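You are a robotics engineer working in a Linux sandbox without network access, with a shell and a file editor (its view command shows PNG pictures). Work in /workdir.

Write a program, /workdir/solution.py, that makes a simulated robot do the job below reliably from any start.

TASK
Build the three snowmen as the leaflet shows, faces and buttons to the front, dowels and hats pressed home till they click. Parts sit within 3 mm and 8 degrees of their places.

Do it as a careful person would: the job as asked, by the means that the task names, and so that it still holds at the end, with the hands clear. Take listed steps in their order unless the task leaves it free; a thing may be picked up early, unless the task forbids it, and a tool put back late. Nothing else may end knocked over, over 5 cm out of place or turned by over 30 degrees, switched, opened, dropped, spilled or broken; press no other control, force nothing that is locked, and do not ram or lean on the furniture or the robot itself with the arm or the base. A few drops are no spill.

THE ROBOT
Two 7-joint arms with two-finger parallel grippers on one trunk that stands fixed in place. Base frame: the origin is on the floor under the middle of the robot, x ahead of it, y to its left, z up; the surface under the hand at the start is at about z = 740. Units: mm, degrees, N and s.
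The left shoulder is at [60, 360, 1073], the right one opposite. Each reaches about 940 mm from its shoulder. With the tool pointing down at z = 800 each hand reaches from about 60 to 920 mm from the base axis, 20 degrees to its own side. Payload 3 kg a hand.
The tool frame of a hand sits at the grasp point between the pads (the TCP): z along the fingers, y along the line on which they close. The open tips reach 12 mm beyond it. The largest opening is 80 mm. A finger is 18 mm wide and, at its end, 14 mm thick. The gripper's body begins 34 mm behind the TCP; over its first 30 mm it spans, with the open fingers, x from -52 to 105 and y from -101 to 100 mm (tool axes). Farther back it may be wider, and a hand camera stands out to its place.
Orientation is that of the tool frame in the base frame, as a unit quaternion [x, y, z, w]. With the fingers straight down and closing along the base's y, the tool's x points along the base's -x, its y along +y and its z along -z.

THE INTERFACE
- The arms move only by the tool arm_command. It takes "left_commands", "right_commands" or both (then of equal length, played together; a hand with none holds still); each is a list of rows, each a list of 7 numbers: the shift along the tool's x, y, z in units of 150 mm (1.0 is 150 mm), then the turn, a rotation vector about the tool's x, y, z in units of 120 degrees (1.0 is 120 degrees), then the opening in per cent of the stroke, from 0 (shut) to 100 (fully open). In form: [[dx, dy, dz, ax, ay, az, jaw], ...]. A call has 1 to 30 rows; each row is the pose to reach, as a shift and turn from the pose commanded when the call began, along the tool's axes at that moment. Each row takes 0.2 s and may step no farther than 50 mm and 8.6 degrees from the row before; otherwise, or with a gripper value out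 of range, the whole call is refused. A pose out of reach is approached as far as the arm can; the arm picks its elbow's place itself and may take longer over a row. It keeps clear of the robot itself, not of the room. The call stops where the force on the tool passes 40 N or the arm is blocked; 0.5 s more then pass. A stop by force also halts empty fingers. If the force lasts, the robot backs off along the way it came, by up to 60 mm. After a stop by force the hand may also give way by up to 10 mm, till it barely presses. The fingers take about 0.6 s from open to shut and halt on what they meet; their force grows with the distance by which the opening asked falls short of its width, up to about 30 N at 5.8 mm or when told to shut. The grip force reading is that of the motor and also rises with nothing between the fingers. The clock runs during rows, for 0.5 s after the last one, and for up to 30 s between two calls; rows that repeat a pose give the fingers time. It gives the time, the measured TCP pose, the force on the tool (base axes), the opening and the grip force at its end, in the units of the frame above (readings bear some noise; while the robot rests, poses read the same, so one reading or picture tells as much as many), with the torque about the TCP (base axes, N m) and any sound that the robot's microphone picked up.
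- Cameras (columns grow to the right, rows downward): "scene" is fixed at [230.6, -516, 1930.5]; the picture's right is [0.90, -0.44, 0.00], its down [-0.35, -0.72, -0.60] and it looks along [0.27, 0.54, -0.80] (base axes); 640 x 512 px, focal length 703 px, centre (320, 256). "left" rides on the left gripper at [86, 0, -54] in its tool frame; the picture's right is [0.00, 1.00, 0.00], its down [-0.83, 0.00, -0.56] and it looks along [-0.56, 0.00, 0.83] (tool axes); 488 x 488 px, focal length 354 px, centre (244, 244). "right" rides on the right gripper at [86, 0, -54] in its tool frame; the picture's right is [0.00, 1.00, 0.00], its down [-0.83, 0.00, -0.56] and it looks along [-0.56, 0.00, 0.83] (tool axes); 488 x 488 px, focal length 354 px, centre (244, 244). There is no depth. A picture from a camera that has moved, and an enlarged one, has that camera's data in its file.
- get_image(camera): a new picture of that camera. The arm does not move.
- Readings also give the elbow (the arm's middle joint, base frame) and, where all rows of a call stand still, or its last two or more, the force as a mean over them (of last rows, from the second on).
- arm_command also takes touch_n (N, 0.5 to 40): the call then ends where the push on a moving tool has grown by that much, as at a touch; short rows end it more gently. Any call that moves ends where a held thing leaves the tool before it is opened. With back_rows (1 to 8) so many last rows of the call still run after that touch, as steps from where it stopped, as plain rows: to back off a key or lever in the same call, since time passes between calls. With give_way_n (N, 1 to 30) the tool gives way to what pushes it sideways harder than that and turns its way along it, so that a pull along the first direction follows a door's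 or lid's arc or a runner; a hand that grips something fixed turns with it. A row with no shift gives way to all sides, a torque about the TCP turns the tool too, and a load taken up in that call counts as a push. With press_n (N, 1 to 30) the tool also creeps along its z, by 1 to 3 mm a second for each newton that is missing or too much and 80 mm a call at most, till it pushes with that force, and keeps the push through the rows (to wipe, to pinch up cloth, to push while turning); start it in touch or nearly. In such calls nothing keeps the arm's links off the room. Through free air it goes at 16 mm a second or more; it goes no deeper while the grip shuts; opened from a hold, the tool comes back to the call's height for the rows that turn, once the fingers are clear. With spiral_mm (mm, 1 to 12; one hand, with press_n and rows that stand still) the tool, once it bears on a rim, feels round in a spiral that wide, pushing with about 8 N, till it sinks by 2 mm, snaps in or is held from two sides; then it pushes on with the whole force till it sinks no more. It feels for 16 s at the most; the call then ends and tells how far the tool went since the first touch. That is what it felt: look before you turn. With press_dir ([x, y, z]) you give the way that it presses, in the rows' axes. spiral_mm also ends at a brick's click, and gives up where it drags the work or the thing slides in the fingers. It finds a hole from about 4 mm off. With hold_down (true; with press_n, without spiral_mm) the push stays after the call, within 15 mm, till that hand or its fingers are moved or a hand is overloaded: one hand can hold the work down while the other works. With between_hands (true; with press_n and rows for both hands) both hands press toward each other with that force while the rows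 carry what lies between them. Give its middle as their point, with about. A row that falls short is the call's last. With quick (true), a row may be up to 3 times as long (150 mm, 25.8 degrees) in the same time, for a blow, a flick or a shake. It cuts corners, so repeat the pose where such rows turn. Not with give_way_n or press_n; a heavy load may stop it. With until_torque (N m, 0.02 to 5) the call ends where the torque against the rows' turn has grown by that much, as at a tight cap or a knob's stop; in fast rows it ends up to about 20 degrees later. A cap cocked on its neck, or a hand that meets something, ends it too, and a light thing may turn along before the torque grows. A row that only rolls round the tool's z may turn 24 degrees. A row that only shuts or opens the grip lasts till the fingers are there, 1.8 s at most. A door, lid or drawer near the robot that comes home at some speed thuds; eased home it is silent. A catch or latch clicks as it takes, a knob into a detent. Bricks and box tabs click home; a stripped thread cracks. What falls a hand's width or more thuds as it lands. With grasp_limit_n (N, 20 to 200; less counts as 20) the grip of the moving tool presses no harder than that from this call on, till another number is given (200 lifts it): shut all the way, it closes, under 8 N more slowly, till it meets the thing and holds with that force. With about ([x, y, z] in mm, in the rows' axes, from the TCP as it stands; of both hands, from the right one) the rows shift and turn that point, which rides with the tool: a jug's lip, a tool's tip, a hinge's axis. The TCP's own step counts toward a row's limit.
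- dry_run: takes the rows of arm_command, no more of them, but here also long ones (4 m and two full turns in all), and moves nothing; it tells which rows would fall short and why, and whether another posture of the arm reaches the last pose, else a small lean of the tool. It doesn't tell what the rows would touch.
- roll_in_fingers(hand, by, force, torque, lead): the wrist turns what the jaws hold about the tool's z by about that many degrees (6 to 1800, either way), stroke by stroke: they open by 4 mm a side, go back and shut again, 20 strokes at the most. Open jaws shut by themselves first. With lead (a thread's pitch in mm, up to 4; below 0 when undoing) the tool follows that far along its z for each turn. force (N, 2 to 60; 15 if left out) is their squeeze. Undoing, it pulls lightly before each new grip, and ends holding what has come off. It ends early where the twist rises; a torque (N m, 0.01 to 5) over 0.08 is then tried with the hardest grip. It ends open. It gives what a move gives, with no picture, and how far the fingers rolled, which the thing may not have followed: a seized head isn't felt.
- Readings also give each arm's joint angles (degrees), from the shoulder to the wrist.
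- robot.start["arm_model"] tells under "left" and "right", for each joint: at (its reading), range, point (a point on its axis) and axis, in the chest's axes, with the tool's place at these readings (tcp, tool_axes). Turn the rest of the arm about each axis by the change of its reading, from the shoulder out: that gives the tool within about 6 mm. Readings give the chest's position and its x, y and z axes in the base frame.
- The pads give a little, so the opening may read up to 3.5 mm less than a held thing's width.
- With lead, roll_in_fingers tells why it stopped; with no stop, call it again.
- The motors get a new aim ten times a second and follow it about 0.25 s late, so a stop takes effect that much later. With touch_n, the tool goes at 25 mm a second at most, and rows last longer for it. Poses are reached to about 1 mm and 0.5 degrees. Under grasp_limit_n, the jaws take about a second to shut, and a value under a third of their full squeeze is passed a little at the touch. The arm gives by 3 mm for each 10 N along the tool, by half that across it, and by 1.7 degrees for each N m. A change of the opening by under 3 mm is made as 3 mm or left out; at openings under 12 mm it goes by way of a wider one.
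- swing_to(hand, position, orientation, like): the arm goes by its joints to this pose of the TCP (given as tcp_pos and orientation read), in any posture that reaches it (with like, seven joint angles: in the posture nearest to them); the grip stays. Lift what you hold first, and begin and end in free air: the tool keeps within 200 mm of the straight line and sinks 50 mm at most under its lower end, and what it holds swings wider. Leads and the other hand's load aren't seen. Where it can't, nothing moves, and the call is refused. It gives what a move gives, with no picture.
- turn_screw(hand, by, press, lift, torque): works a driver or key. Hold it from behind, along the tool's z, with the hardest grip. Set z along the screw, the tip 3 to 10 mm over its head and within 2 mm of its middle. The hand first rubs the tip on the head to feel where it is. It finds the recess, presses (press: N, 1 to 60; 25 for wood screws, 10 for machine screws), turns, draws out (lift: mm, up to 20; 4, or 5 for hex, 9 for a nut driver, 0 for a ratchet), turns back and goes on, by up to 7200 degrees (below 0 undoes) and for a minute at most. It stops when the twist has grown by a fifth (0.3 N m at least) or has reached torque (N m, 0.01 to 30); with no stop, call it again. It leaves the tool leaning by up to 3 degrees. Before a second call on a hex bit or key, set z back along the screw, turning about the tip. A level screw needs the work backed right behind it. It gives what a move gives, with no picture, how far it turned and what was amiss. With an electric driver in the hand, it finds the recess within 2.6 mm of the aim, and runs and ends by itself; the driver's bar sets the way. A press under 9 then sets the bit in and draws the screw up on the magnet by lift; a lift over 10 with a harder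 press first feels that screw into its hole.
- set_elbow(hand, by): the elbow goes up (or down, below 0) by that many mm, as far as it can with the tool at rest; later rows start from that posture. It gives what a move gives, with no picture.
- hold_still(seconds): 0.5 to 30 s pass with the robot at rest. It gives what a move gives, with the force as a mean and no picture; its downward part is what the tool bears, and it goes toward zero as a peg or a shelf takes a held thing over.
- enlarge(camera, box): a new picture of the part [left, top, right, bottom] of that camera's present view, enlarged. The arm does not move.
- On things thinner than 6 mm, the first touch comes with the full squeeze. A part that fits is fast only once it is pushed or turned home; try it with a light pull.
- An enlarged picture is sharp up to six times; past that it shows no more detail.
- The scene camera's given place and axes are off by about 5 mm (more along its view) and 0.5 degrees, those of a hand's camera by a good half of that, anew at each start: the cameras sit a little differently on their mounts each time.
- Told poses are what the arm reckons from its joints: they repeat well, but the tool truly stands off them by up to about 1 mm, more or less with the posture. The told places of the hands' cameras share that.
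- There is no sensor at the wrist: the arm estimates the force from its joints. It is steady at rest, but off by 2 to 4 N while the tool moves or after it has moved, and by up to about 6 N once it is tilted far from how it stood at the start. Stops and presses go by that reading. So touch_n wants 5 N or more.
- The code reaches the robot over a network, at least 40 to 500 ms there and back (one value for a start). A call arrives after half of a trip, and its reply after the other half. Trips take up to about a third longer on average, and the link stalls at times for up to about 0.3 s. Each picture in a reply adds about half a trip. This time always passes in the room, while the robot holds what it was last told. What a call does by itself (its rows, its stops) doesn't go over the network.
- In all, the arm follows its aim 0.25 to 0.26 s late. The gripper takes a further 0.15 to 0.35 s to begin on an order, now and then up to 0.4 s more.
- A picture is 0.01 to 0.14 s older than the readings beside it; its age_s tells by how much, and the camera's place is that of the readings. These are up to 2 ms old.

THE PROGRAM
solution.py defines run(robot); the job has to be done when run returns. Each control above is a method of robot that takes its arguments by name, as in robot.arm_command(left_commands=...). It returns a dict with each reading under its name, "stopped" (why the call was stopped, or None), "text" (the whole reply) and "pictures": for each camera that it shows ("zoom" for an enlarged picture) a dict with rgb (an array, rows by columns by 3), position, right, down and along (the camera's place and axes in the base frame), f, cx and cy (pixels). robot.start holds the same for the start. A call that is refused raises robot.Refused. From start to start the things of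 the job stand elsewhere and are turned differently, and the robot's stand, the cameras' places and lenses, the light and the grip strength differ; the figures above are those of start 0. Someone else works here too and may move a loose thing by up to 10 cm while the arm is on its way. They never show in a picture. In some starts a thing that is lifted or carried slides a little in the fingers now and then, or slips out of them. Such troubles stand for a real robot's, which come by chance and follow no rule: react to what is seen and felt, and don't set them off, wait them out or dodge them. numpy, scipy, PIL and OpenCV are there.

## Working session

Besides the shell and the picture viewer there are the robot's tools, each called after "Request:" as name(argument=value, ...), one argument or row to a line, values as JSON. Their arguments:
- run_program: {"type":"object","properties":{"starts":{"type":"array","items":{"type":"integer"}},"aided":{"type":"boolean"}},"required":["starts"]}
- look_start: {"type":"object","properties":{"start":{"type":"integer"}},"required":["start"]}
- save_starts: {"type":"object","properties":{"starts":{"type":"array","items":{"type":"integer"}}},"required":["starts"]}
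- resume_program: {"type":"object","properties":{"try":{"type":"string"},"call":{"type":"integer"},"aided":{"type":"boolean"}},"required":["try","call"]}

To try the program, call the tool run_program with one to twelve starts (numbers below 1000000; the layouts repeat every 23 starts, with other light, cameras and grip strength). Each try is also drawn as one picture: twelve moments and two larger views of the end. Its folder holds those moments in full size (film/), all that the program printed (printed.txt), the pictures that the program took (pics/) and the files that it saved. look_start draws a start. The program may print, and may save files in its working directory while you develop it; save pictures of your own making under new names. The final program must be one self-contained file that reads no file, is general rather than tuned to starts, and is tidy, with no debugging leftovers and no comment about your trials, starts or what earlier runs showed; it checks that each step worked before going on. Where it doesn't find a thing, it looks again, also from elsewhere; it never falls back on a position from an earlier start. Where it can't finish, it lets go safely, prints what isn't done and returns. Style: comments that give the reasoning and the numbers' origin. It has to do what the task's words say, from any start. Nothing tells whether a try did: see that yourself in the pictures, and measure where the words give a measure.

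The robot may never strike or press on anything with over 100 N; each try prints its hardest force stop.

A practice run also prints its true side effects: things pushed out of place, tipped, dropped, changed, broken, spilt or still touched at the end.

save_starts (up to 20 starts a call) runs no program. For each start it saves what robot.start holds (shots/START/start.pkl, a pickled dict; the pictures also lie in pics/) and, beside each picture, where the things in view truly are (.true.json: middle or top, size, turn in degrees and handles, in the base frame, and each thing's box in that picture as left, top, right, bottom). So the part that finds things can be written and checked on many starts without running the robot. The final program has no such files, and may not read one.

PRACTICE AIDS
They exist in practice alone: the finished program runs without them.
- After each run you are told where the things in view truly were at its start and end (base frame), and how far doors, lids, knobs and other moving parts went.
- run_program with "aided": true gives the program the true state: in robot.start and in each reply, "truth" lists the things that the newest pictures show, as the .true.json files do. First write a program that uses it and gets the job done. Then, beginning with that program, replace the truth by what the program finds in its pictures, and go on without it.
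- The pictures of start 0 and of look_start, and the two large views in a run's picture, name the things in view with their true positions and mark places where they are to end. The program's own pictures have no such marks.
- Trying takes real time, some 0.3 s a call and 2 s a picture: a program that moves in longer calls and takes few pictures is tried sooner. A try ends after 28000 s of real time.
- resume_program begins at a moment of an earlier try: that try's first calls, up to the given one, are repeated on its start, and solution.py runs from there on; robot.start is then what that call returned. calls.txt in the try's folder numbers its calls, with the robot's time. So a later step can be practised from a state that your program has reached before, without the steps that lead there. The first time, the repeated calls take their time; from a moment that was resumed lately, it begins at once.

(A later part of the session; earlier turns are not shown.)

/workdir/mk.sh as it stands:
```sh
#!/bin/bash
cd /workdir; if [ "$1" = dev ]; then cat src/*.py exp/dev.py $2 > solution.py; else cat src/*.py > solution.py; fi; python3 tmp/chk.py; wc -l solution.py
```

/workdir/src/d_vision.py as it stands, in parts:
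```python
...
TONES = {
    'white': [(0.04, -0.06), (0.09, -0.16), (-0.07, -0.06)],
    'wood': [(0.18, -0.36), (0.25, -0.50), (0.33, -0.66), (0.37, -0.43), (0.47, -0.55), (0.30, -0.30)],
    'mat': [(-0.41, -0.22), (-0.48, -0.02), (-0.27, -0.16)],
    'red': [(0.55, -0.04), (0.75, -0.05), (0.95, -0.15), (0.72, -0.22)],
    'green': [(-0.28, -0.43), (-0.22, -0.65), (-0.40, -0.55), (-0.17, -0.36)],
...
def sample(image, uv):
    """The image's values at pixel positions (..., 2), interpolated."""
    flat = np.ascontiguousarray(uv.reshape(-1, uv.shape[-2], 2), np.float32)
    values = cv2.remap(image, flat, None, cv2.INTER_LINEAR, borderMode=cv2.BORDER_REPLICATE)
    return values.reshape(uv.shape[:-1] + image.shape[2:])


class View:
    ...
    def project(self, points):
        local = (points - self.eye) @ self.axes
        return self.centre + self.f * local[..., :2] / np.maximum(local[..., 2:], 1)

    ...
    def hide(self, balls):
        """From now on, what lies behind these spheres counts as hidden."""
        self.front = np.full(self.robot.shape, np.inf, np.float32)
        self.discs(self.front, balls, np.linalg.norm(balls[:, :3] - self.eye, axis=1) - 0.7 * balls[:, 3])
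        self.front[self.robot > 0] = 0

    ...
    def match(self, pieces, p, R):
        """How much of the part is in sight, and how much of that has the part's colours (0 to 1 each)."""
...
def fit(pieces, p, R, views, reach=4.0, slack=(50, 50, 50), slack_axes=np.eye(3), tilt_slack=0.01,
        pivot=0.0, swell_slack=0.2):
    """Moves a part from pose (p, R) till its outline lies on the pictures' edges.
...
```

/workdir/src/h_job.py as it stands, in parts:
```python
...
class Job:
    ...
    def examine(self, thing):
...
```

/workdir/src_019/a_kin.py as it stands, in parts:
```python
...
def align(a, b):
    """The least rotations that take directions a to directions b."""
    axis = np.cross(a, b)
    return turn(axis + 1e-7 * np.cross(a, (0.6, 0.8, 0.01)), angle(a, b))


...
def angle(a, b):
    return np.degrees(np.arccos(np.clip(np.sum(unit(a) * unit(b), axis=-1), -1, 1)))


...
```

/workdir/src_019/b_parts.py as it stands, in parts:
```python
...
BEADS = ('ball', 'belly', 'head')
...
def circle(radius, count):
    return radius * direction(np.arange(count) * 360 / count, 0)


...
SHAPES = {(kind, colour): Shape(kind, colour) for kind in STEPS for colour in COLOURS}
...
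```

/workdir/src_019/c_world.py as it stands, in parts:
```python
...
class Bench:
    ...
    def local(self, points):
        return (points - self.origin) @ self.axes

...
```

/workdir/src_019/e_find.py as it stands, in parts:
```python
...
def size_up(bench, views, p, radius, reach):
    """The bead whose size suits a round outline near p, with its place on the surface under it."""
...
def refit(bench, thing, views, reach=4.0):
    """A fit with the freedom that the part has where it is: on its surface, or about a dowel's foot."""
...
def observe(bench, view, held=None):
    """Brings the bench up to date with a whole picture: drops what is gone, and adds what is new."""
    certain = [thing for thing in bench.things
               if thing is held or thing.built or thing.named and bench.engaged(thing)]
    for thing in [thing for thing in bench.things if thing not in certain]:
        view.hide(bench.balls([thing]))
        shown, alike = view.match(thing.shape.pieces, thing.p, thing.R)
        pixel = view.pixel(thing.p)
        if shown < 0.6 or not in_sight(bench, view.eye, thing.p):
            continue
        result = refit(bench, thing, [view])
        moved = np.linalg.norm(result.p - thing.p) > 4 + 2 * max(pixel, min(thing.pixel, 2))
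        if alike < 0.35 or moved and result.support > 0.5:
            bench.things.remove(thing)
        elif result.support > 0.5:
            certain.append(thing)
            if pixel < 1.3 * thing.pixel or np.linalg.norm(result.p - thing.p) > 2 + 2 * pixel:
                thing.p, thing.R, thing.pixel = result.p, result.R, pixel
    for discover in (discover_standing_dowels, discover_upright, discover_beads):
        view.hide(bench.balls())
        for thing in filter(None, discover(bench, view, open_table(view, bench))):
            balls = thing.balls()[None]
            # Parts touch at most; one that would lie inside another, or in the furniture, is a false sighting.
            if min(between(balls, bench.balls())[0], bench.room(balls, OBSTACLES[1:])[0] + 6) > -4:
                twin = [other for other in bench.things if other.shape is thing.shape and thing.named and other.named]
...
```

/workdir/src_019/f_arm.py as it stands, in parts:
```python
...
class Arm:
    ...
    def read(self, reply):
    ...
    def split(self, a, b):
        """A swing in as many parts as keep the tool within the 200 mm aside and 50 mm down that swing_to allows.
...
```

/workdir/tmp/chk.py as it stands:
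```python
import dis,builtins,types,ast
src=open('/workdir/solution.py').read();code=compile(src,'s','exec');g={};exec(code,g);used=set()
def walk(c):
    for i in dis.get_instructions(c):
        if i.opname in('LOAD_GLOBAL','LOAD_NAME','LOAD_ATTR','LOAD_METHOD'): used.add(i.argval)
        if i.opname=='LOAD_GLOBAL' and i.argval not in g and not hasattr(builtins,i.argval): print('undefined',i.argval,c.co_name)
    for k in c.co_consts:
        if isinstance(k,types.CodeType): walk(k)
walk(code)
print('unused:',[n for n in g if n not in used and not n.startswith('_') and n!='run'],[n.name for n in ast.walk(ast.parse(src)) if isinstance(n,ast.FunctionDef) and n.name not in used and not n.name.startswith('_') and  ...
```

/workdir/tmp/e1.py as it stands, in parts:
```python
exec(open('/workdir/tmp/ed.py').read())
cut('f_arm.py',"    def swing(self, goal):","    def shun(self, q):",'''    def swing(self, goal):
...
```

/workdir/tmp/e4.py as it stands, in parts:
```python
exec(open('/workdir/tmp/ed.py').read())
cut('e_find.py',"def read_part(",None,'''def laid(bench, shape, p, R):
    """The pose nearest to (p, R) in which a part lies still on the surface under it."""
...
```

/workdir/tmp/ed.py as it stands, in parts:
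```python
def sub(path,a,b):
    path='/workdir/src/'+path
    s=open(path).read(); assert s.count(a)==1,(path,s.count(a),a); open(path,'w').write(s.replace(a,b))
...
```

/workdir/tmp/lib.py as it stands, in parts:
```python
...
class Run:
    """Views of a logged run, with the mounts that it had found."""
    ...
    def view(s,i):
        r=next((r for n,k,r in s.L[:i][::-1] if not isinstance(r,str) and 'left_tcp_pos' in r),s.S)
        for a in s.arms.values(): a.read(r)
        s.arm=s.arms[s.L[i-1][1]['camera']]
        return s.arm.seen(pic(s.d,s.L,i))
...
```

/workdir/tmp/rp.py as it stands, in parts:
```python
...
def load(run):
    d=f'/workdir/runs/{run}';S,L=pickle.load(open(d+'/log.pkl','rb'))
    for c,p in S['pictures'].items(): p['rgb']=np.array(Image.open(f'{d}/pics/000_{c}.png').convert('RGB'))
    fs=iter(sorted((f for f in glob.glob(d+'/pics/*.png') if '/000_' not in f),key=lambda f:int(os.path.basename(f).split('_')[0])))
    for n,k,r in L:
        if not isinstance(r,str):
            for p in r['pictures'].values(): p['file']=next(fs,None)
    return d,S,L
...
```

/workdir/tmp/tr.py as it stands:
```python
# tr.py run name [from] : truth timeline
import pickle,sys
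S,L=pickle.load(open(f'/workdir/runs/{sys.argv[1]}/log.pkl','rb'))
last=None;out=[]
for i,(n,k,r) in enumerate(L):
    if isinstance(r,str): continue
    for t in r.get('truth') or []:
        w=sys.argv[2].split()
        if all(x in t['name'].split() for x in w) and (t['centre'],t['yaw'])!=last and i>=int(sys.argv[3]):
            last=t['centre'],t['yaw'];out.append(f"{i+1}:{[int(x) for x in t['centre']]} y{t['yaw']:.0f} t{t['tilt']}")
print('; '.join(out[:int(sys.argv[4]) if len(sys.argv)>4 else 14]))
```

View /workdir/tmp/g.png

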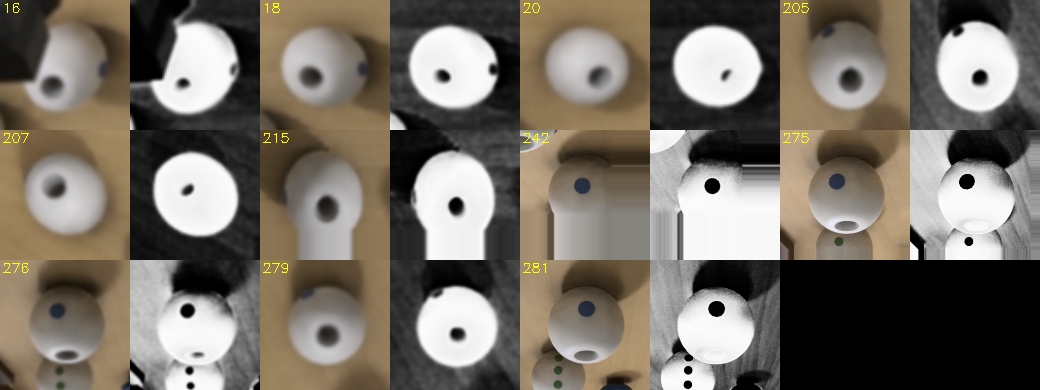

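```bash
cd /workdir && cat > tmp/t67.py <<'EOF'
exec(open('/workdir/tmp/lib.py').read())
import os
def truebeads(run):
    T={}
    for n,k,r in [(0,0,run.S)]+run.L[:40]:
        if not isinstance(r,str):
            for t in r.get('truth') or []: T.setdefault(t['name'],t)
    return [(SHAPES[n.split()[-1],n.split()[0]],np.array(t['centre'])) for n,t in T.items() if n.split()[-1] in BEADS]
names=[n for n in sorted(os.listdir('runs')) if n[:3] in('015','018','026') and n!='018_start79'][int(sys.argv[1])::2]
for name in names:
    run=Run(name);b=run.bench;b.things=[]
    calls=[int(m[1]) for l in open(run.d+'/dev.txt') for m in [re.match(r'\[\d+-(\d+)\] t\d+ survey',l)] if m][:4]
    for i in calls: observe(b,run.view(i))
    out=[];tb=truebeads(run)
    for sh,c in tb:
        near=[t for t in b.things if t.shape.is_bead and np.linalg.norm((t.p-c)[:2])<16]
        if not near: out.append(f'MISSED {sh.name} {b.local(c).round()}')
        elif abs(near[0].shape.radius-sh.radius)>2.1: out.append(f'{sh.name} as {near[0].shape.name}')
    out+= [f'GHOST {t.shape.name} {b.local(t.p).round()}' for t in b.things if t.shape.is_bead and min(np.linalg.norm((t.p-c)[:2]) for sh,c in tb)>16]
    if out: print(name,len(tb),out,flush=True)
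EOF
(python3 tmp/t67.py 0 > tmp/o1 & python3 tmp/t67.py 1 > tmp/o2; wait); cat tmp/o1 tmp/o2; grep -c "examine.*\(ball\|belly\|head\).*removed" runs/0{18,26}_*/dev.txt | grep -v ":0"
```

```text
026_start72 9 ['blue ball as blue belly']
026_start82 9 ['MISSED green ball [-92.  73. 770.]', 'GHOST green ball [-79.  99. 771.]']
015_start35 9 ['GHOST blue head [ 232. -204.  753.]', 'GHOST blue head [225. -69. 753.]']
015_start37 9 ['GHOST blue head [ 233. -202.  753.]']
018_start74 9 ['red ball as green head']
026_start85 9 ['blue ball as blue head']
runs/018_start78/dev.txt:2
runs/018_start80/dev.txt:1
runs/026_start1007/dev.txt:2
runs/026_start74/dev.txt:1
runs/026_start81/dev.txt:2
runs/026_start82/dev.txt:1
runs/026_start83/dev.txt:1
runs/026_start85/dev.txt:1
```

```bash
cd /workdir && python3 - <<'EOF'
exec(open('/workdir/tmp/ed.py').read())
sub('e_find.py','''        result = refit(bench, thing, [view])
        moved =''','''        result = refit(bench, thing, [view])
        if thing.shape.is_bead and not (thing.named or thing.examined) and result.support < 0.7:
            # One that was partly hidden when it was first seen may have been taken for a smaller one.
            support, shape, p = size_up(bench, [view], thing.p, thing.shape.radius + 4, 7)
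            if support > max(0.7, result.support + 0.1):
                thing.shape, thing.p, result = shape, p, result._replace(p=p, support=support)
        moved =''')
EOF
(python3 tmp/t67.py 0 > tmp/o1 & python3 tmp/t67.py 1 > tmp/o2; wait); cat tmp/o1 tmp/o2; grep  "examine.*\(ball\|belly\|head\).*removed" runs/0{18,26}_*/dev.txt | sed 's/  */ /g' | cut -c1-200
```

```text
026_start82 9 ['MISSED green ball [-92.  73. 770.]', 'GHOST green ball [-79.  99. 771.]']
015_start35 9 ['GHOST blue head [ 232. -204.  753.]', 'GHOST blue head [225. -69. 753.]']
015_start37 9 ['GHOST blue head [ 233. -202.  753.]']
runs/018_start78/dev.txt:[117-124] t229 examine red head?~ [548.7 222.1 769.3] tilt 0.0 yaw 90.0 | T [687.0, 345.0, 765.0] 0 175.0 removed
runs/018_start78/dev.txt:[485-490] t960 examine green head?~ [661.3 274.8 761.5] tilt 0.0 yaw 90.0 | T [792.0, 613.0, 754.0] 0 -127.0 removed
runs/018_start80/dev.txt:[149-157] t232 examine red belly?~ [492.3 317. 770.9] tilt 0.0 yaw 90.0 | T [587.0, 398.0, 769.0] 0 98.0 removed
runs/026_start1007/dev.txt:[188-191] t291 examine blue ball?~ [647.4 444.6 767.1] tilt 0.0 yaw 90.0 | T [648.0, 444.0, 767.0] 0 69.0 removed
runs/026_start1007/dev.txt:[291-296] t464 examine red head?~ [756.4 570. 766.6] tilt 0.0 yaw 90.0 | T [727.0, 469.0, 765.0] 0 169.0 removed
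runs/026_start74/dev.txt:[223-231] t423 examine blue ball?~ [776.6 390.7 767.1] tilt 0.0 yaw 90.0 | T [844.0, 383.0, 767.0] 0 -102.0 removed
runs/026_start81/dev.txt:[465-468] t723 examine red head~ [493.6 464.8 758. ] tilt 113.2 yaw -94.7 | T [490.0, 509.0, 755.0] 114 -38.0 removed
runs/026_start81/dev.txt:[522-525] t805 examine red head~ [491. 424.7 758. ] tilt 112.9 yaw -111.5 | T [502.0, 462.0, 756.0] 114 -41.0 removed
runs/026_start82/dev.txt:[445-449] t780 examine blue head?~ [620.9 255.6 782.5] tilt 0.0 yaw 90.0 | T [567.0, 494.0, 761.0] 0 -25.0 removed
runs/026_start83/dev.txt:[96-111] t154 examine red ball?~ [701.4 583.6 774.9] tilt 0.0 yaw 90.0 | T [641.0, 525.0, 774.0] 0 136.0 removed
runs/026_start85/dev.txt:[268-276] t435 examine green head?~ [766.6 376.2 761.6] tilt 0.0 yaw 90.0 | T [758.0, 463.0, 763.0] 0 75.0 removed
```

```bash
cd /workdir && grep -v survey runs/026_start81/dev.txt | awk '/build blue scarf/{f=1} f{print} /build red head/{f=0}' | sed 's/  */ /g' | cut -c1-170 | head -70; python3 tmp/tr.py 026_start81 "red cheeked head" 400 40 | head -50
```

```text
[350-383] t595 build blue scarf True
[383-402] t618 examine green belly?~ [807.2 628.9 757.6] tilt 42.0 yaw 87.4 | T [649.0, 121.0, 828.0] 0 -90.0
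[402-409] t629 examine green head [841.4 296. 762.9] tilt 0.0 yaw 127.5 | T [846.0, 299.0, 763.0] 0 127.0
[409-418] t649 grasp green belly left on_the_table cost 46 [-95, -30, 0] hold [-5.4 0. 9.1] w 35.1/38.0
[418-419] t650 lift 
[419-421] t654 approach cost 25.4
[422-422] t654 gauge_hold hold [-5.6 0. 8.9] axis [-0.246, 0.652, -0.717] w 35.1 tool [-105, -6, 1]
[423-425] t661 release green belly?~ [589.9 463.7 768. ] tilt 41.9 yaw 96.8 | T [649.0, 121.0, 828.0] 0 -90.0
[419-425] t661 set_down 
[425-436] t673 examine red head?~ [590.4 461. 767.2] tilt 42.0 yaw 98.5 | T [586.0, 462.0, 764.0] 139 62.0
[436-441] t682 grasp red head left on_the_table cost 6 [135, -24, 0] hold [-0.2 0. 6.1] w 34.8/36.0
[441-442] t683 lift 
[442-444] t687 approach cost 2.7
[445-445] t687 gauge_hold hold [ 0.3 -0.3 6.1] axis [0.308, -0.052, -0.95] w 34.8 tool [135, 18, -3]
 call 446 arm_command stopped: stopped in row 2 (left hand): the force on the tool changed []
[446-448] t693 release red head?~ [489.6 463.9 756.1] tilt 0.3 yaw 89.9 | T [485.0, 466.0, 756.0] 180 67.0
[442-448] t693 set_down 
[448-451] t697 examine red head [489.4 463.8 756.2] tilt 180.0 yaw -114.7 | T [485.0, 466.0, 756.0] 180 67.0
[451-456] t707 grasp red head left on_the_table cost 57 [145, -24, 0] hold [0.2 0. 5.9] w 34.5/36.0
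[456-457] t708 lift 
[457-461] t714 approach cost 51.6
[462-462] t714 gauge_hold hold [ 0.5 -0.3 5.6] axis [0.407, 0.003, 0.913] w 34.5 tool [150, 43, 0]
 call 463 arm_command stopped: stopped in row 2 (left hand): the force on the tool changed []
[463-465] t721 release red head [489.8 464.4 758. ] tilt 113.2 yaw -94.7 | T [494.0, 499.0, 758.0] 113 9.0
[457-465] t721 set_down 
[465-468] t723 examine red head~ [493.6 464.8 758. ] tilt 113.2 yaw -94.7 | T [490.0, 509.0, 755.0] 114 -38.0 removed
[468-488] t748 examine red head?~ [490.2 504.7 758.7] tilt 67.0 yaw 64.2 | T [490.0, 509.0, 755.0] 113 -38.0
[488-494] t758 grasp red head left on_the_table cost 10 [25, -24, 0] hold [-4. 0. 6.2] w 34.8/36.0
[494-495] t760 lift 
[495-498] t766 approach cost 6.9
[499-499] t766 gauge_hold hold [-3.3 -0.4 6.6] axis [0.678, -0.059, -0.732] w 34.8 tool [84, 43, -3]
 call 500 arm_command stopped: stopped in row 2 (left hand): the force on the tool changed []
[500-502] t772 release red head?~ [469.3 403.7 756.1] tilt 0.2 yaw 149.8 | T [465.0, 408.0, 756.0] 180 46.0
[495-502] t772 set_down 
[502-508] t780 examine red head [468.6 403.7 756.2] tilt 180.0 yaw -135.2 | T [465.0, 408.0, 756.0] 180 46.0
[508-513] t789 grasp red head left on_the_table cost 57 [125, -24, 0] hold [-0.2 0. 5.8] w 34.8/36.0
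[513-514] t790 lift 
[514-518] t797 approach cost 51.6
[519-519] t797 gauge_hold hold [ 0.2 -0.4 5.6] axis [0.404, 0.002, 0.915] w 34.5 tool [135, 43, 0]
 call 520 arm_command stopped: stopped in row 2 (left hand): the force on the tool changed []
[520-522] t804 release red head [490.1 423.9 758. ] tilt 112.9 yaw -111.5 | T [502.0, 450.0, 760.0] 113 31.0
[514-522] t804 set_down 
[522-525] t805 examine red head~ [491. 424.7 758. ] tilt 112.9 yaw -111.5 | T [502.0, 462.0, 756.0] 114 -41.0 removed
[525-538] t822 examine red head?~ [500.7 462.9 758.2] tilt 67.0 yaw 73.4 | T [502.0, 467.0, 755.0] 114 -54.0
[538-546] t837 grasp red head left on_the_table cost 8 [-165, 45, 0] hold [-0.1 0. 6.2] w 34.5/36.0
[546-547] t838 lift 
[547-551] t844 approach cost 4.9
[552-552] t844 gauge_hold hold [-0.2 -0.3 5.7] axis [-0.373, -0.044, -0.927] w 34.5 tool [179, -22, -2]
 call 553 arm_command stopped: stopped in row 2 (left hand): the force on the tool changed []
[553-555] t850 release red head?~ [490.1 463.4 756. ] tilt 0.2 yaw 75.0 | T [495.0, 467.0, 756.0] 180 -45.0
[547-555] t850 set_down 
[555-571] t872 examine green belly?~ [490.7 463.4 756.3] tilt 0.0 yaw 90.0 | T [649.0, 121.0, 828.0] 0 -90.0
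[571-573] t875 grasp TROUBLE it is no longer where it was
[573-575] t877 inspect red head?~ [649.6 210.5 883. ] tilt 0.0 yaw -90.0 | T [450.0, 407.0, 756.0] 180 -54.0 high 0.0 it is not on its snowman
[575-588] t893 examine red head [445.6 403.9 756.1] tilt 180.0 yaw 126.3 | T [450.0, 407.0, 756.0] 180 -54.0
[588-593] t904 grasp red head left on_the_table cost 59 [25, -24, 0] hold [-0.4 0. 5.5] w 34.5/36.0
[593-594] t904 lift 
[594-598] t911 approach cost 53.0
[599-599] t911 gauge_hold hold [-0.1 -0.6 5.3] axis [0.409, -0.002, 0.913] w 34.5 tool [135, 43, 0]
 call 600 arm_command stopped: stopped in row 2 (left hand): the force on the tool changed []
[600-602] t918 release red head [490.4 443.5 758. ] tilt 112.8 yaw -107.9 | T [492.0, 449.0, 763.0] 113 50.0
[594-602] t918 set_down 
[602-609] t927 examine red head [493.7 447.7 758.2] tilt 113.0 yaw -138.2 | T [492.0, 449.0, 763.0] 113 50.0
[609-619] t945 grasp red head left on_the_table cost 40 [-46, 51, -9] hold [-2.9 0. 6.3] w 34.2/36.0
[619-620] t946 lift 
[620-624] t952 approach cost 28.1
[625-625] t952 gauge_hold hold [-2.7 -0.4 6.5] axis [-0.886, -0.017, -0.463] w 34.2 tool [-149, -20, 0]
[626-628] t958 release red head [490. 463.4 758. ] tilt 42.2 yaw -41.8 | T [488.0, 461.0, 761.0] 42 -47.0
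[620-628] t958 set_down 
[628-637] t972 examine red head [490.7 464.3 758. ] tilt 42.0 yaw -37.9 | T [488.0, 461.0, 761.0] 42 -47.0
401:[803, 630, 755] y71 t139; 418:[804, 630, 755] y71 t139; 419:[804, 630, 809] y71 t139; 420:[793, 542, 900] y65 t135; 421:[586, 463, 820] y62 t134; 423:[586, 463, 765] y62 t134; 424:[587, 463, 764] y62 t139; 425:[586, 462, 764] y62 t139; 441:[586, 462, 763] y62 t139; 442:[586, 462, 818] y62 t139; 443:[536, 449, 803] y64 t158; 444:[484, 466, 811] y67 t179; 446:[485, 466, 756] y67 t179; 456:[484, 466, 756] y67 t180; 457:[484, 466, 811] y67 t180; 458:[518, 412, 809] y62 t166; 459:[510, 384, 803] y62 t150; 460:[489, 403, 801] y66 t131; 461:[487, 464, 818] y65 t113; 463:[488, 464, 763] y65 t113; 464:[491, 471, 763] y65 t113; 465:[494, 499, 758] y9 t113; 466:[490, 509, 755] y-37 t114; 467:[490, 509, 755] y-38 t114; 495:[489, 510, 809] y-38 t114; 496:[422, 459, 862] y6 t117; 497:[345, 421, 881] y47 t127; 498:[466, 408, 810] y47 t179; 499:[465, 409, 810] y47 t179; 500:[466, 408, 757] y46 t178; 501:[465, 408, 756] y46 t180; 514:[465, 408, 811] y46 t180; 515:[486, 360, 808] y42 t166; 516:[477, 344, 803] y44 t150; 517:[469, 369, 802] y50 t131; 518:[487, 425, 818] y49 t113; 520:[488, 425, 763] y50 t113; 521:[492, 430, 763] y50 t113; 522:[502, 450, 760] y31 t113; 523:[503, 461, 757] y-34 t114
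```

```bash
cd /workdir && cat > tmp/t68.py <<'EOF'
import re,glob,numpy as np
E={};fin=[]
for f in sorted(glob.glob('runs/0[12][5678]_*/dev.txt')):
    if '/016' in f: continue
    for l in open(f):
        m=re.search(r'inspect (\w+) (ball|belly|head) \[(.*?)\] tilt (\S+) yaw (\S+) \| T \[(.*?)\] (\S+) (\S+) high (\S+) (.*)',l)
        if m and 'not on' not in m[10]:
            e=(float(m[5])-float(m[8])+180)%360-180;E.setdefault(m[1]+' '+m[2],[]).append(e)
            if abs(e)>3: print(f[5:18],l[:12],m[1],m[2],m[5],m[8],m[10])
            if m[10]=='None': fin.append(abs(float(m[8])+90))
for k,e in E.items(): print(k,len(e),'mean %.1f sd %.1f'%(np.median(e),1.48*np.median(np.abs(e-np.median(e)))),np.percentile(e,[1,99]).round(1))
print(np.bincount(np.array(fin).astype(int)))
EOF
python3 tmp/t68.py
```

```text
015_start34/d [566-569] t8 blue belly -112.2 68.0 it sits 0.0 mm high and 180 degrees turned
red ball 94 mean 0.0 sd 0.0 [-1.  1.]
green ball 98 mean 0.0 sd 0.0 [-1.  1.]
blue ball 96 mean 0.0 sd 0.7 [-0.5  0.5]
red belly 94 mean 0.0 sd 0.0 [-0.5  1. ]
green belly 100 mean 0.0 sd 0.7 [-1.   0.5]
blue belly 95 mean 0.0 sd 0.0 [-0.5 11.3]
red head 94 mean -0.5 sd 0.7 [-2.   0.5]
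green head 95 mean 0.0 sd 0.7 [-1.   0.5]
blue head 95 mean 0.0 sd 0.7 [-1.  1.]
[555 251  34   2   6]
```

```bash
cd /workdir && cat > tmp/t69.py <<'EOF'
exec(open('/workdir/tmp/lib.py').read())
import os
names=[n for n in sorted(os.listdir('runs')) if n[:3] in('015','018','026') and n!='018_start79'][int(sys.argv[1])::2]
out=[]
for name in names:
    run=Run(name);b=run.bench;rows=[]
    for l in open(run.d+'/dev.txt'):
        m=re.match(r'\[(\d+)-(\d+)\] t\d+ examine (\w+) (ball|belly|head)\S* \[(.*?)\]',l)
        if not m: continue
        p=np.array(m[5].split(),float);r=SHAPES[m[4],m[3]].radius
        if not(-105<b.local(p)[0]<190 and b.local(p)[1]<420): continue
        for i in range(int(m[1])+1,int(m[2])+1):
            if run.L[i-1][0]!='enlarge': continue
            v=run.view(i);A=align(Z,v.eye-p)
            ring=lambda q:v.project(p+circle(q,48)@A.T)[None]
            w=v.share['white'];log=np.log(v.rgb+2);ab=np.dstack([log[...,0]-log[...,1],log[...,2]-log[...,1]])
            rows.append((i,np.median(sample(w,ring(r+5))),np.percentile(sample(w,ring(r-3)),25),*np.median(sample(ab,ring(r+5))[0],axis=0),*np.median(sample(ab,ring(r-3))[0],axis=0),*np.median(sample(ab,ring(r*.5))[0],axis=0),np.degrees(np.arctan2(*(p-v.eye)[1::-1])),90-angle(v.eye-p,Z)))
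    rows=np.array(rows);out.append((name,rows))
    print(name,len(rows),'white',run.arms['left'].white.round(),'out %.2f max %.2f'%(np.median(rows[:,1]),rows[:,1].max()),'in min %.2f'%rows[:,2].min(),'low contrast',((rows[:,2]-rows[:,1])<.35).sum(),'bg',np.median(rows[:,3:5],axis=0),'rim',np.median(rows[:,5:7],axis=0),'mid',np.median(rows[:,7:9],axis=0),flush=True)
pickle.dump(out,open(f'tmp/o69_{sys.argv[1]}.pkl','wb'))
EOF
(python3 tmp/t69.py 0 > tmp/o1 & python3 tmp/t69.py 1 > tmp/o2; wait); cat tmp/o1 tmp/o2 | sort
```

```text
015_start24 19 white [212. 200. 185.] out 0.20 max 0.79 in min 0.00 low contrast 6 bg [ 0.17 -0.31] rim [ 0.04 -0.03] mid [ 0.03 -0.01]
015_start29 7 white [202. 200. 201.] out 0.10 max 0.58 in min 0.34 low contrast 2 bg [ 0.18 -0.35] rim [ 0.05 -0.07] mid [ 0.04 -0.06]
015_start30 8 white [206. 200. 183.] out 0.11 max 0.92 in min 0.65 low contrast 1 bg [ 0.17 -0.29] rim [ 0.05 -0.04] mid [ 0.04 -0.03]
015_start31 22 white [198. 200. 195.] out 0.11 max 0.53 in min 0.00 low contrast 4 bg [ 0.16 -0.34] rim [ 0.03 -0.06] mid [ 0.01 -0.04]
015_start34 21 white [208. 200. 193.] out 0.14 max 0.66 in min 0.34 low contrast 2 bg [ 0.16 -0.34] rim [ 0.   -0.03] mid [-0.   -0.03]
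015_start35 14 white [216. 200. 179.] out 0.16 max 0.37 in min 0.68 low contrast 0 bg [ 0.17 -0.32] rim [ 0.03 -0.02] mid [ 0.02 -0.  ]
015_start36 9 white [196. 200. 196.] out 0.15 max 0.69 in min 0.03 low contrast 3 bg [ 0.16 -0.34] rim [ 0.02 -0.04] mid [ 0.01 -0.02]
015_start37 15 white [197. 200. 203.] out 0.16 max 0.62 in min 0.62 low contrast 1 bg [ 0.16 -0.33] rim [ 0.03 -0.05] mid [ 0.02 -0.03]
015_start38 12 white [197. 200. 192.] out 0.14 max 0.66 in min 0.11 low contrast 2 bg [ 0.18 -0.33] rim [ 0.02 -0.03] mid [0.01 0.02]
015_start39 26 white [214. 200. 179.] out 0.17 max 0.58 in min 0.66 low contrast 1 bg [ 0.17 -0.32] rim [ 0.03 -0.03] mid [ 0.02 -0.02]
015_start40 12 white [219. 200. 180.] out 0.15 max 0.79 in min 0.44 low contrast 3 bg [ 0.16 -0.33] rim [ 0.03 -0.04] mid [ 0.01 -0.03]
015_start44 6 white [199. 200. 187.] out 0.13 max 0.20 in min 0.79 low contrast 0 bg [ 0.18 -0.33] rim [ 0.04 -0.04] mid [ 0.03 -0.02]
018_start69 13 white [211. 200. 190.] out 0.11 max 0.64 in min 0.63 low contrast 1 bg [ 0.18 -0.34] rim [ 0.04 -0.05] mid [ 0.02 -0.03]
018_start70 14 white [203. 200. 181.] out 0.12 max 0.59 in min 0.30 low contrast 3 bg [ 0.18 -0.33] rim [ 0.05 -0.05] mid [ 0.04 -0.04]
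018_start71 10 white [221. 200. 183.] out 0.12 max 0.37 in min 0.83 low contrast 0 bg [ 0.17 -0.33] rim [ 0.02 -0.03] mid [ 0.01 -0.01]
018_start72 11 white [200. 200. 194.] out 0.14 max 0.72 in min 0.90 low contrast 1 bg [ 0.17 -0.31] rim [ 0.03 -0.04] mid [ 0.02 -0.03]
018_start73 10 white [210. 200. 190.] out 0.24 max 0.71 in min 0.72 low contrast 3 bg [ 0.14 -0.31] rim [ 0.02 -0.03] mid [ 0.01 -0.01]
018_start74 7 white [196. 200. 206.] out 0.16 max 0.31 in min 0.63 low contrast 0 bg [ 0.16 -0.33] rim [ 0.03 -0.06] mid [ 0.02 -0.05]
018_start75 9 white [199. 200. 194.] out 0.12 max 0.90 in min 0.25 low contrast 5 bg [ 0.18 -0.34] rim [ 0.07 -0.07] mid [ 0.05 -0.06]
018_start76 9 white [199. 200. 186.] out 0.09 max 0.38 in min 0.52 low contrast 0 bg [ 0.19 -0.34] rim [ 0.04 -0.04] mid [ 0.03 -0.04]
018_start77 18 white [208. 200. 188.] out 0.17 max 0.55 in min 0.78 low contrast 0 bg [ 0.18 -0.32] rim [ 0.04 -0.04] mid [ 0.03 -0.02]
018_start78 11 white [206. 200. 200.] out 0.14 max 0.75 in min 0.00 low contrast 3 bg [ 0.16 -0.33] rim [ 0.02 -0.07] mid [ 0.01 -0.05]
018_start80 9 white [198. 200. 188.] out 0.10 max 0.54 in min 0.51 low contrast 1 bg [ 0.18 -0.34] rim [ 0.04 -0.05] mid [ 0.02 -0.03]
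026_start1007 17 white [201. 200. 177.] out 0.09 max 0.73 in min 0.04 low contrast 4 bg [ 0.18 -0.35] rim [ 0.06 -0.07] mid [ 0.05 -0.06]
026_start1021 9 white [214. 200. 184.] out 0.25 max 0.78 in min 0.78 low contrast 1 bg [ 0.15 -0.31] rim [ 0.02 -0.01] mid [ 0.01 -0.01]
026_start1115 11 white [206. 200. 184.] out 0.11 max 0.42 in min 0.30 low contrast 1 bg [ 0.18 -0.33] rim [ 0.04 -0.03] mid [ 0.02 -0.02]
026_start72 11 white [200. 200. 194.] out 0.18 max 0.77 in min 0.90 low contrast 1 bg [ 0.17 -0.32] rim [ 0.03 -0.04] mid [ 0.02 -0.03]
026_start74 8 white [195. 200. 206.] out 0.13 max 0.29 in min 0.04 low contrast 1 bg [ 0.17 -0.34] rim [ 0.04 -0.06] mid [ 0.03 -0.06]
026_start79 10 white [208. 200. 197.] out 0.09 max 0.24 in min 0.08 low contrast 1 bg [ 0.16 -0.34] rim [ 0.02 -0.06] mid [ 0.01 -0.04]
026_start81 15 white [207. 200. 193.] out 0.12 max 0.21 in min 0.74 low contrast 0 bg [ 0.18 -0.34] rim [ 0.03 -0.05] mid [ 0.03 -0.04]
026_start82 9 white [198. 200. 193.] out 0.07 max 0.64 in min 0.02 low contrast 2 bg [ 0.19 -0.35] rim [ 0.05 -0.08] mid [ 0.03 -0.06]
026_start83 12 white [214. 200. 203.] out 0.14 max 0.73 in min 0.00 low contrast 4 bg [ 0.17 -0.33] rim [ 0.04 -0.06] mid [ 0.03 -0.04]
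026_start84 16 white [215. 200. 186.] out 0.19 max 0.67 in min 0.82 low contrast 1 bg [ 0.16 -0.3 ] rim [ 0.02 -0.02] mid [ 0.01 -0.01]
026_start85 26 white [212. 200. 176.] out 0.14 max 0.83 in min 0.51 low contrast 2 bg [ 0.17 -0.32] rim [ 0.04 -0.04] mid [ 0.03 -0.04]
026_start86 11 white [196. 200. 192.] out 0.15 max 0.62 in min 0.29 low contrast 2 bg [ 0.17 -0.32] rim [ 0.03 -0.03] mid [ 0.02 -0.03]
```

```bash
cd /workdir && cat > tmp/t70.py <<'EOF'
exec(open('/workdir/tmp/lib.py').read())
import os
names=[n for n in sorted(os.listdir('runs')) if n[:3] in('018','026') and n!='018_start79'][int(sys.argv[1])::2]
W0,D0=list(TONES['white']),list(TONES['wood'])
V={'now':(W0,D0),'sheen':(W0,D0+[(.13,-.26)]),'sheen2':([(.03,-.04),(.07,-.12),(-.07,-.06)],D0+[(.13,-.26)]),'w2':([(.03,-.04),(.07,-.12),(-.07,-.06)],D0),'w3':([(.02,-.02),(.06,-.09),(-.07,-.06)],D0+[(.14,-.28)])}
out={k:[] for k in V}
for name in names:
    run=Run(name);b=run.bench
    for l in open(run.d+'/dev.txt'):
        m=re.match(r'\[(\d+)-(\d+)\] t\d+ (examine|inspect) (\w+) (ball|belly|head) \[(.*?)\] tilt 0.0',l)
        if not m or 'removed' in l or 'not on' in l: continue
        p=np.array(m[6].split(),float);sh=SHAPES[m[5],m[4]]
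        for i in range(int(m[1])+1,int(m[2])+1):
            if run.L[i-1][0]!='enlarge': continue
            for k,(w,d) in V.items():
                TONES['white'],TONES['wood']=w,d
                v=run.view(i);v.hide(np.zeros((0,4)))
                f=fit(sh.pieces,p,np.eye(3),[v],3.0,(3,3,0.01),align(Z,v.eye-p),swell_slack=.5)
                out[k].append((m[3]=='inspect',f.support,v.match(sh.pieces,f.p,f.R)[1],f.swell))
pickle.dump(out,open(f'tmp/o70_{sys.argv[1]}.pkl','wb'))
EOF
(python3 tmp/t70.py 0 & python3 tmp/t70.py 1; wait); python3 - <<'EOF'
import pickle,numpy as np
np.set_printoptions(precision=2,suppress=True)
a,b=[pickle.load(open(f'/workdir/tmp/o70_{i}.pkl','rb')) for i in(0,1)]
for ins in 0,1:
  for k in a:
    r=np.array(a[k]+b[k]);r=r[r[:,0]==ins]
    print(ins,k.ljust(7),len(r),'support',np.percentile(r[:,1],[1,5,10,25,50]),'alike',np.percentile(r[:,2],[1,5,10,25,50]),'swell sd %.2f'%r[:,3].std())
EOF
```

```text
0 now     349 support [0.39 0.58 0.72 0.79 0.86] alike [0.76 0.8  0.82 0.85 0.89] swell sd 0.10
0 sheen   349 support [0.52 0.61 0.69 0.76 0.82] alike [0.62 0.7  0.73 0.77 0.81] swell sd 0.09
0 sheen2  349 support [0.54 0.61 0.66 0.74 0.81] alike [0.61 0.69 0.71 0.77 0.81] swell sd 0.10
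0 w2      349 support [0.4  0.58 0.69 0.77 0.85] alike [0.73 0.79 0.81 0.85 0.89] swell sd 0.10
0 w3      349 support [0.53 0.61 0.65 0.72 0.79] alike [0.63 0.7  0.73 0.79 0.83] swell sd 0.10
1 now     423 support [0.54 0.58 0.63 0.66 0.76] alike [0.74 0.77 0.77 0.8  0.86] swell sd 0.07
1 sheen   423 support [0.56 0.6  0.63 0.66 0.77] alike [0.66 0.68 0.71 0.74 0.78] swell sd 0.07
1 sheen2  423 support [0.57 0.61 0.63 0.66 0.76] alike [0.66 0.68 0.7  0.74 0.78] swell sd 0.07
1 w2      423 support [0.55 0.59 0.63 0.66 0.76] alike [0.74 0.77 0.77 0.81 0.86] swell sd 0.07
1 w3      423 support [0.56 0.61 0.63 0.66 0.76] alike [0.68 0.71 0.73 0.76 0.8 ] swell sd 0.07
```

```bash
cd /workdir && ./mk.sh dev; rm -rf src_020; cp -r src src_020; rm tmp/dowels.pkl; df -h /workdir | tail -1
```

```text
unused: ['time'] ['misses', 'clearness', 'new', 'fitted']
2323 solution.py
/dev/vda        252G  6.3G   75G   8% /
```

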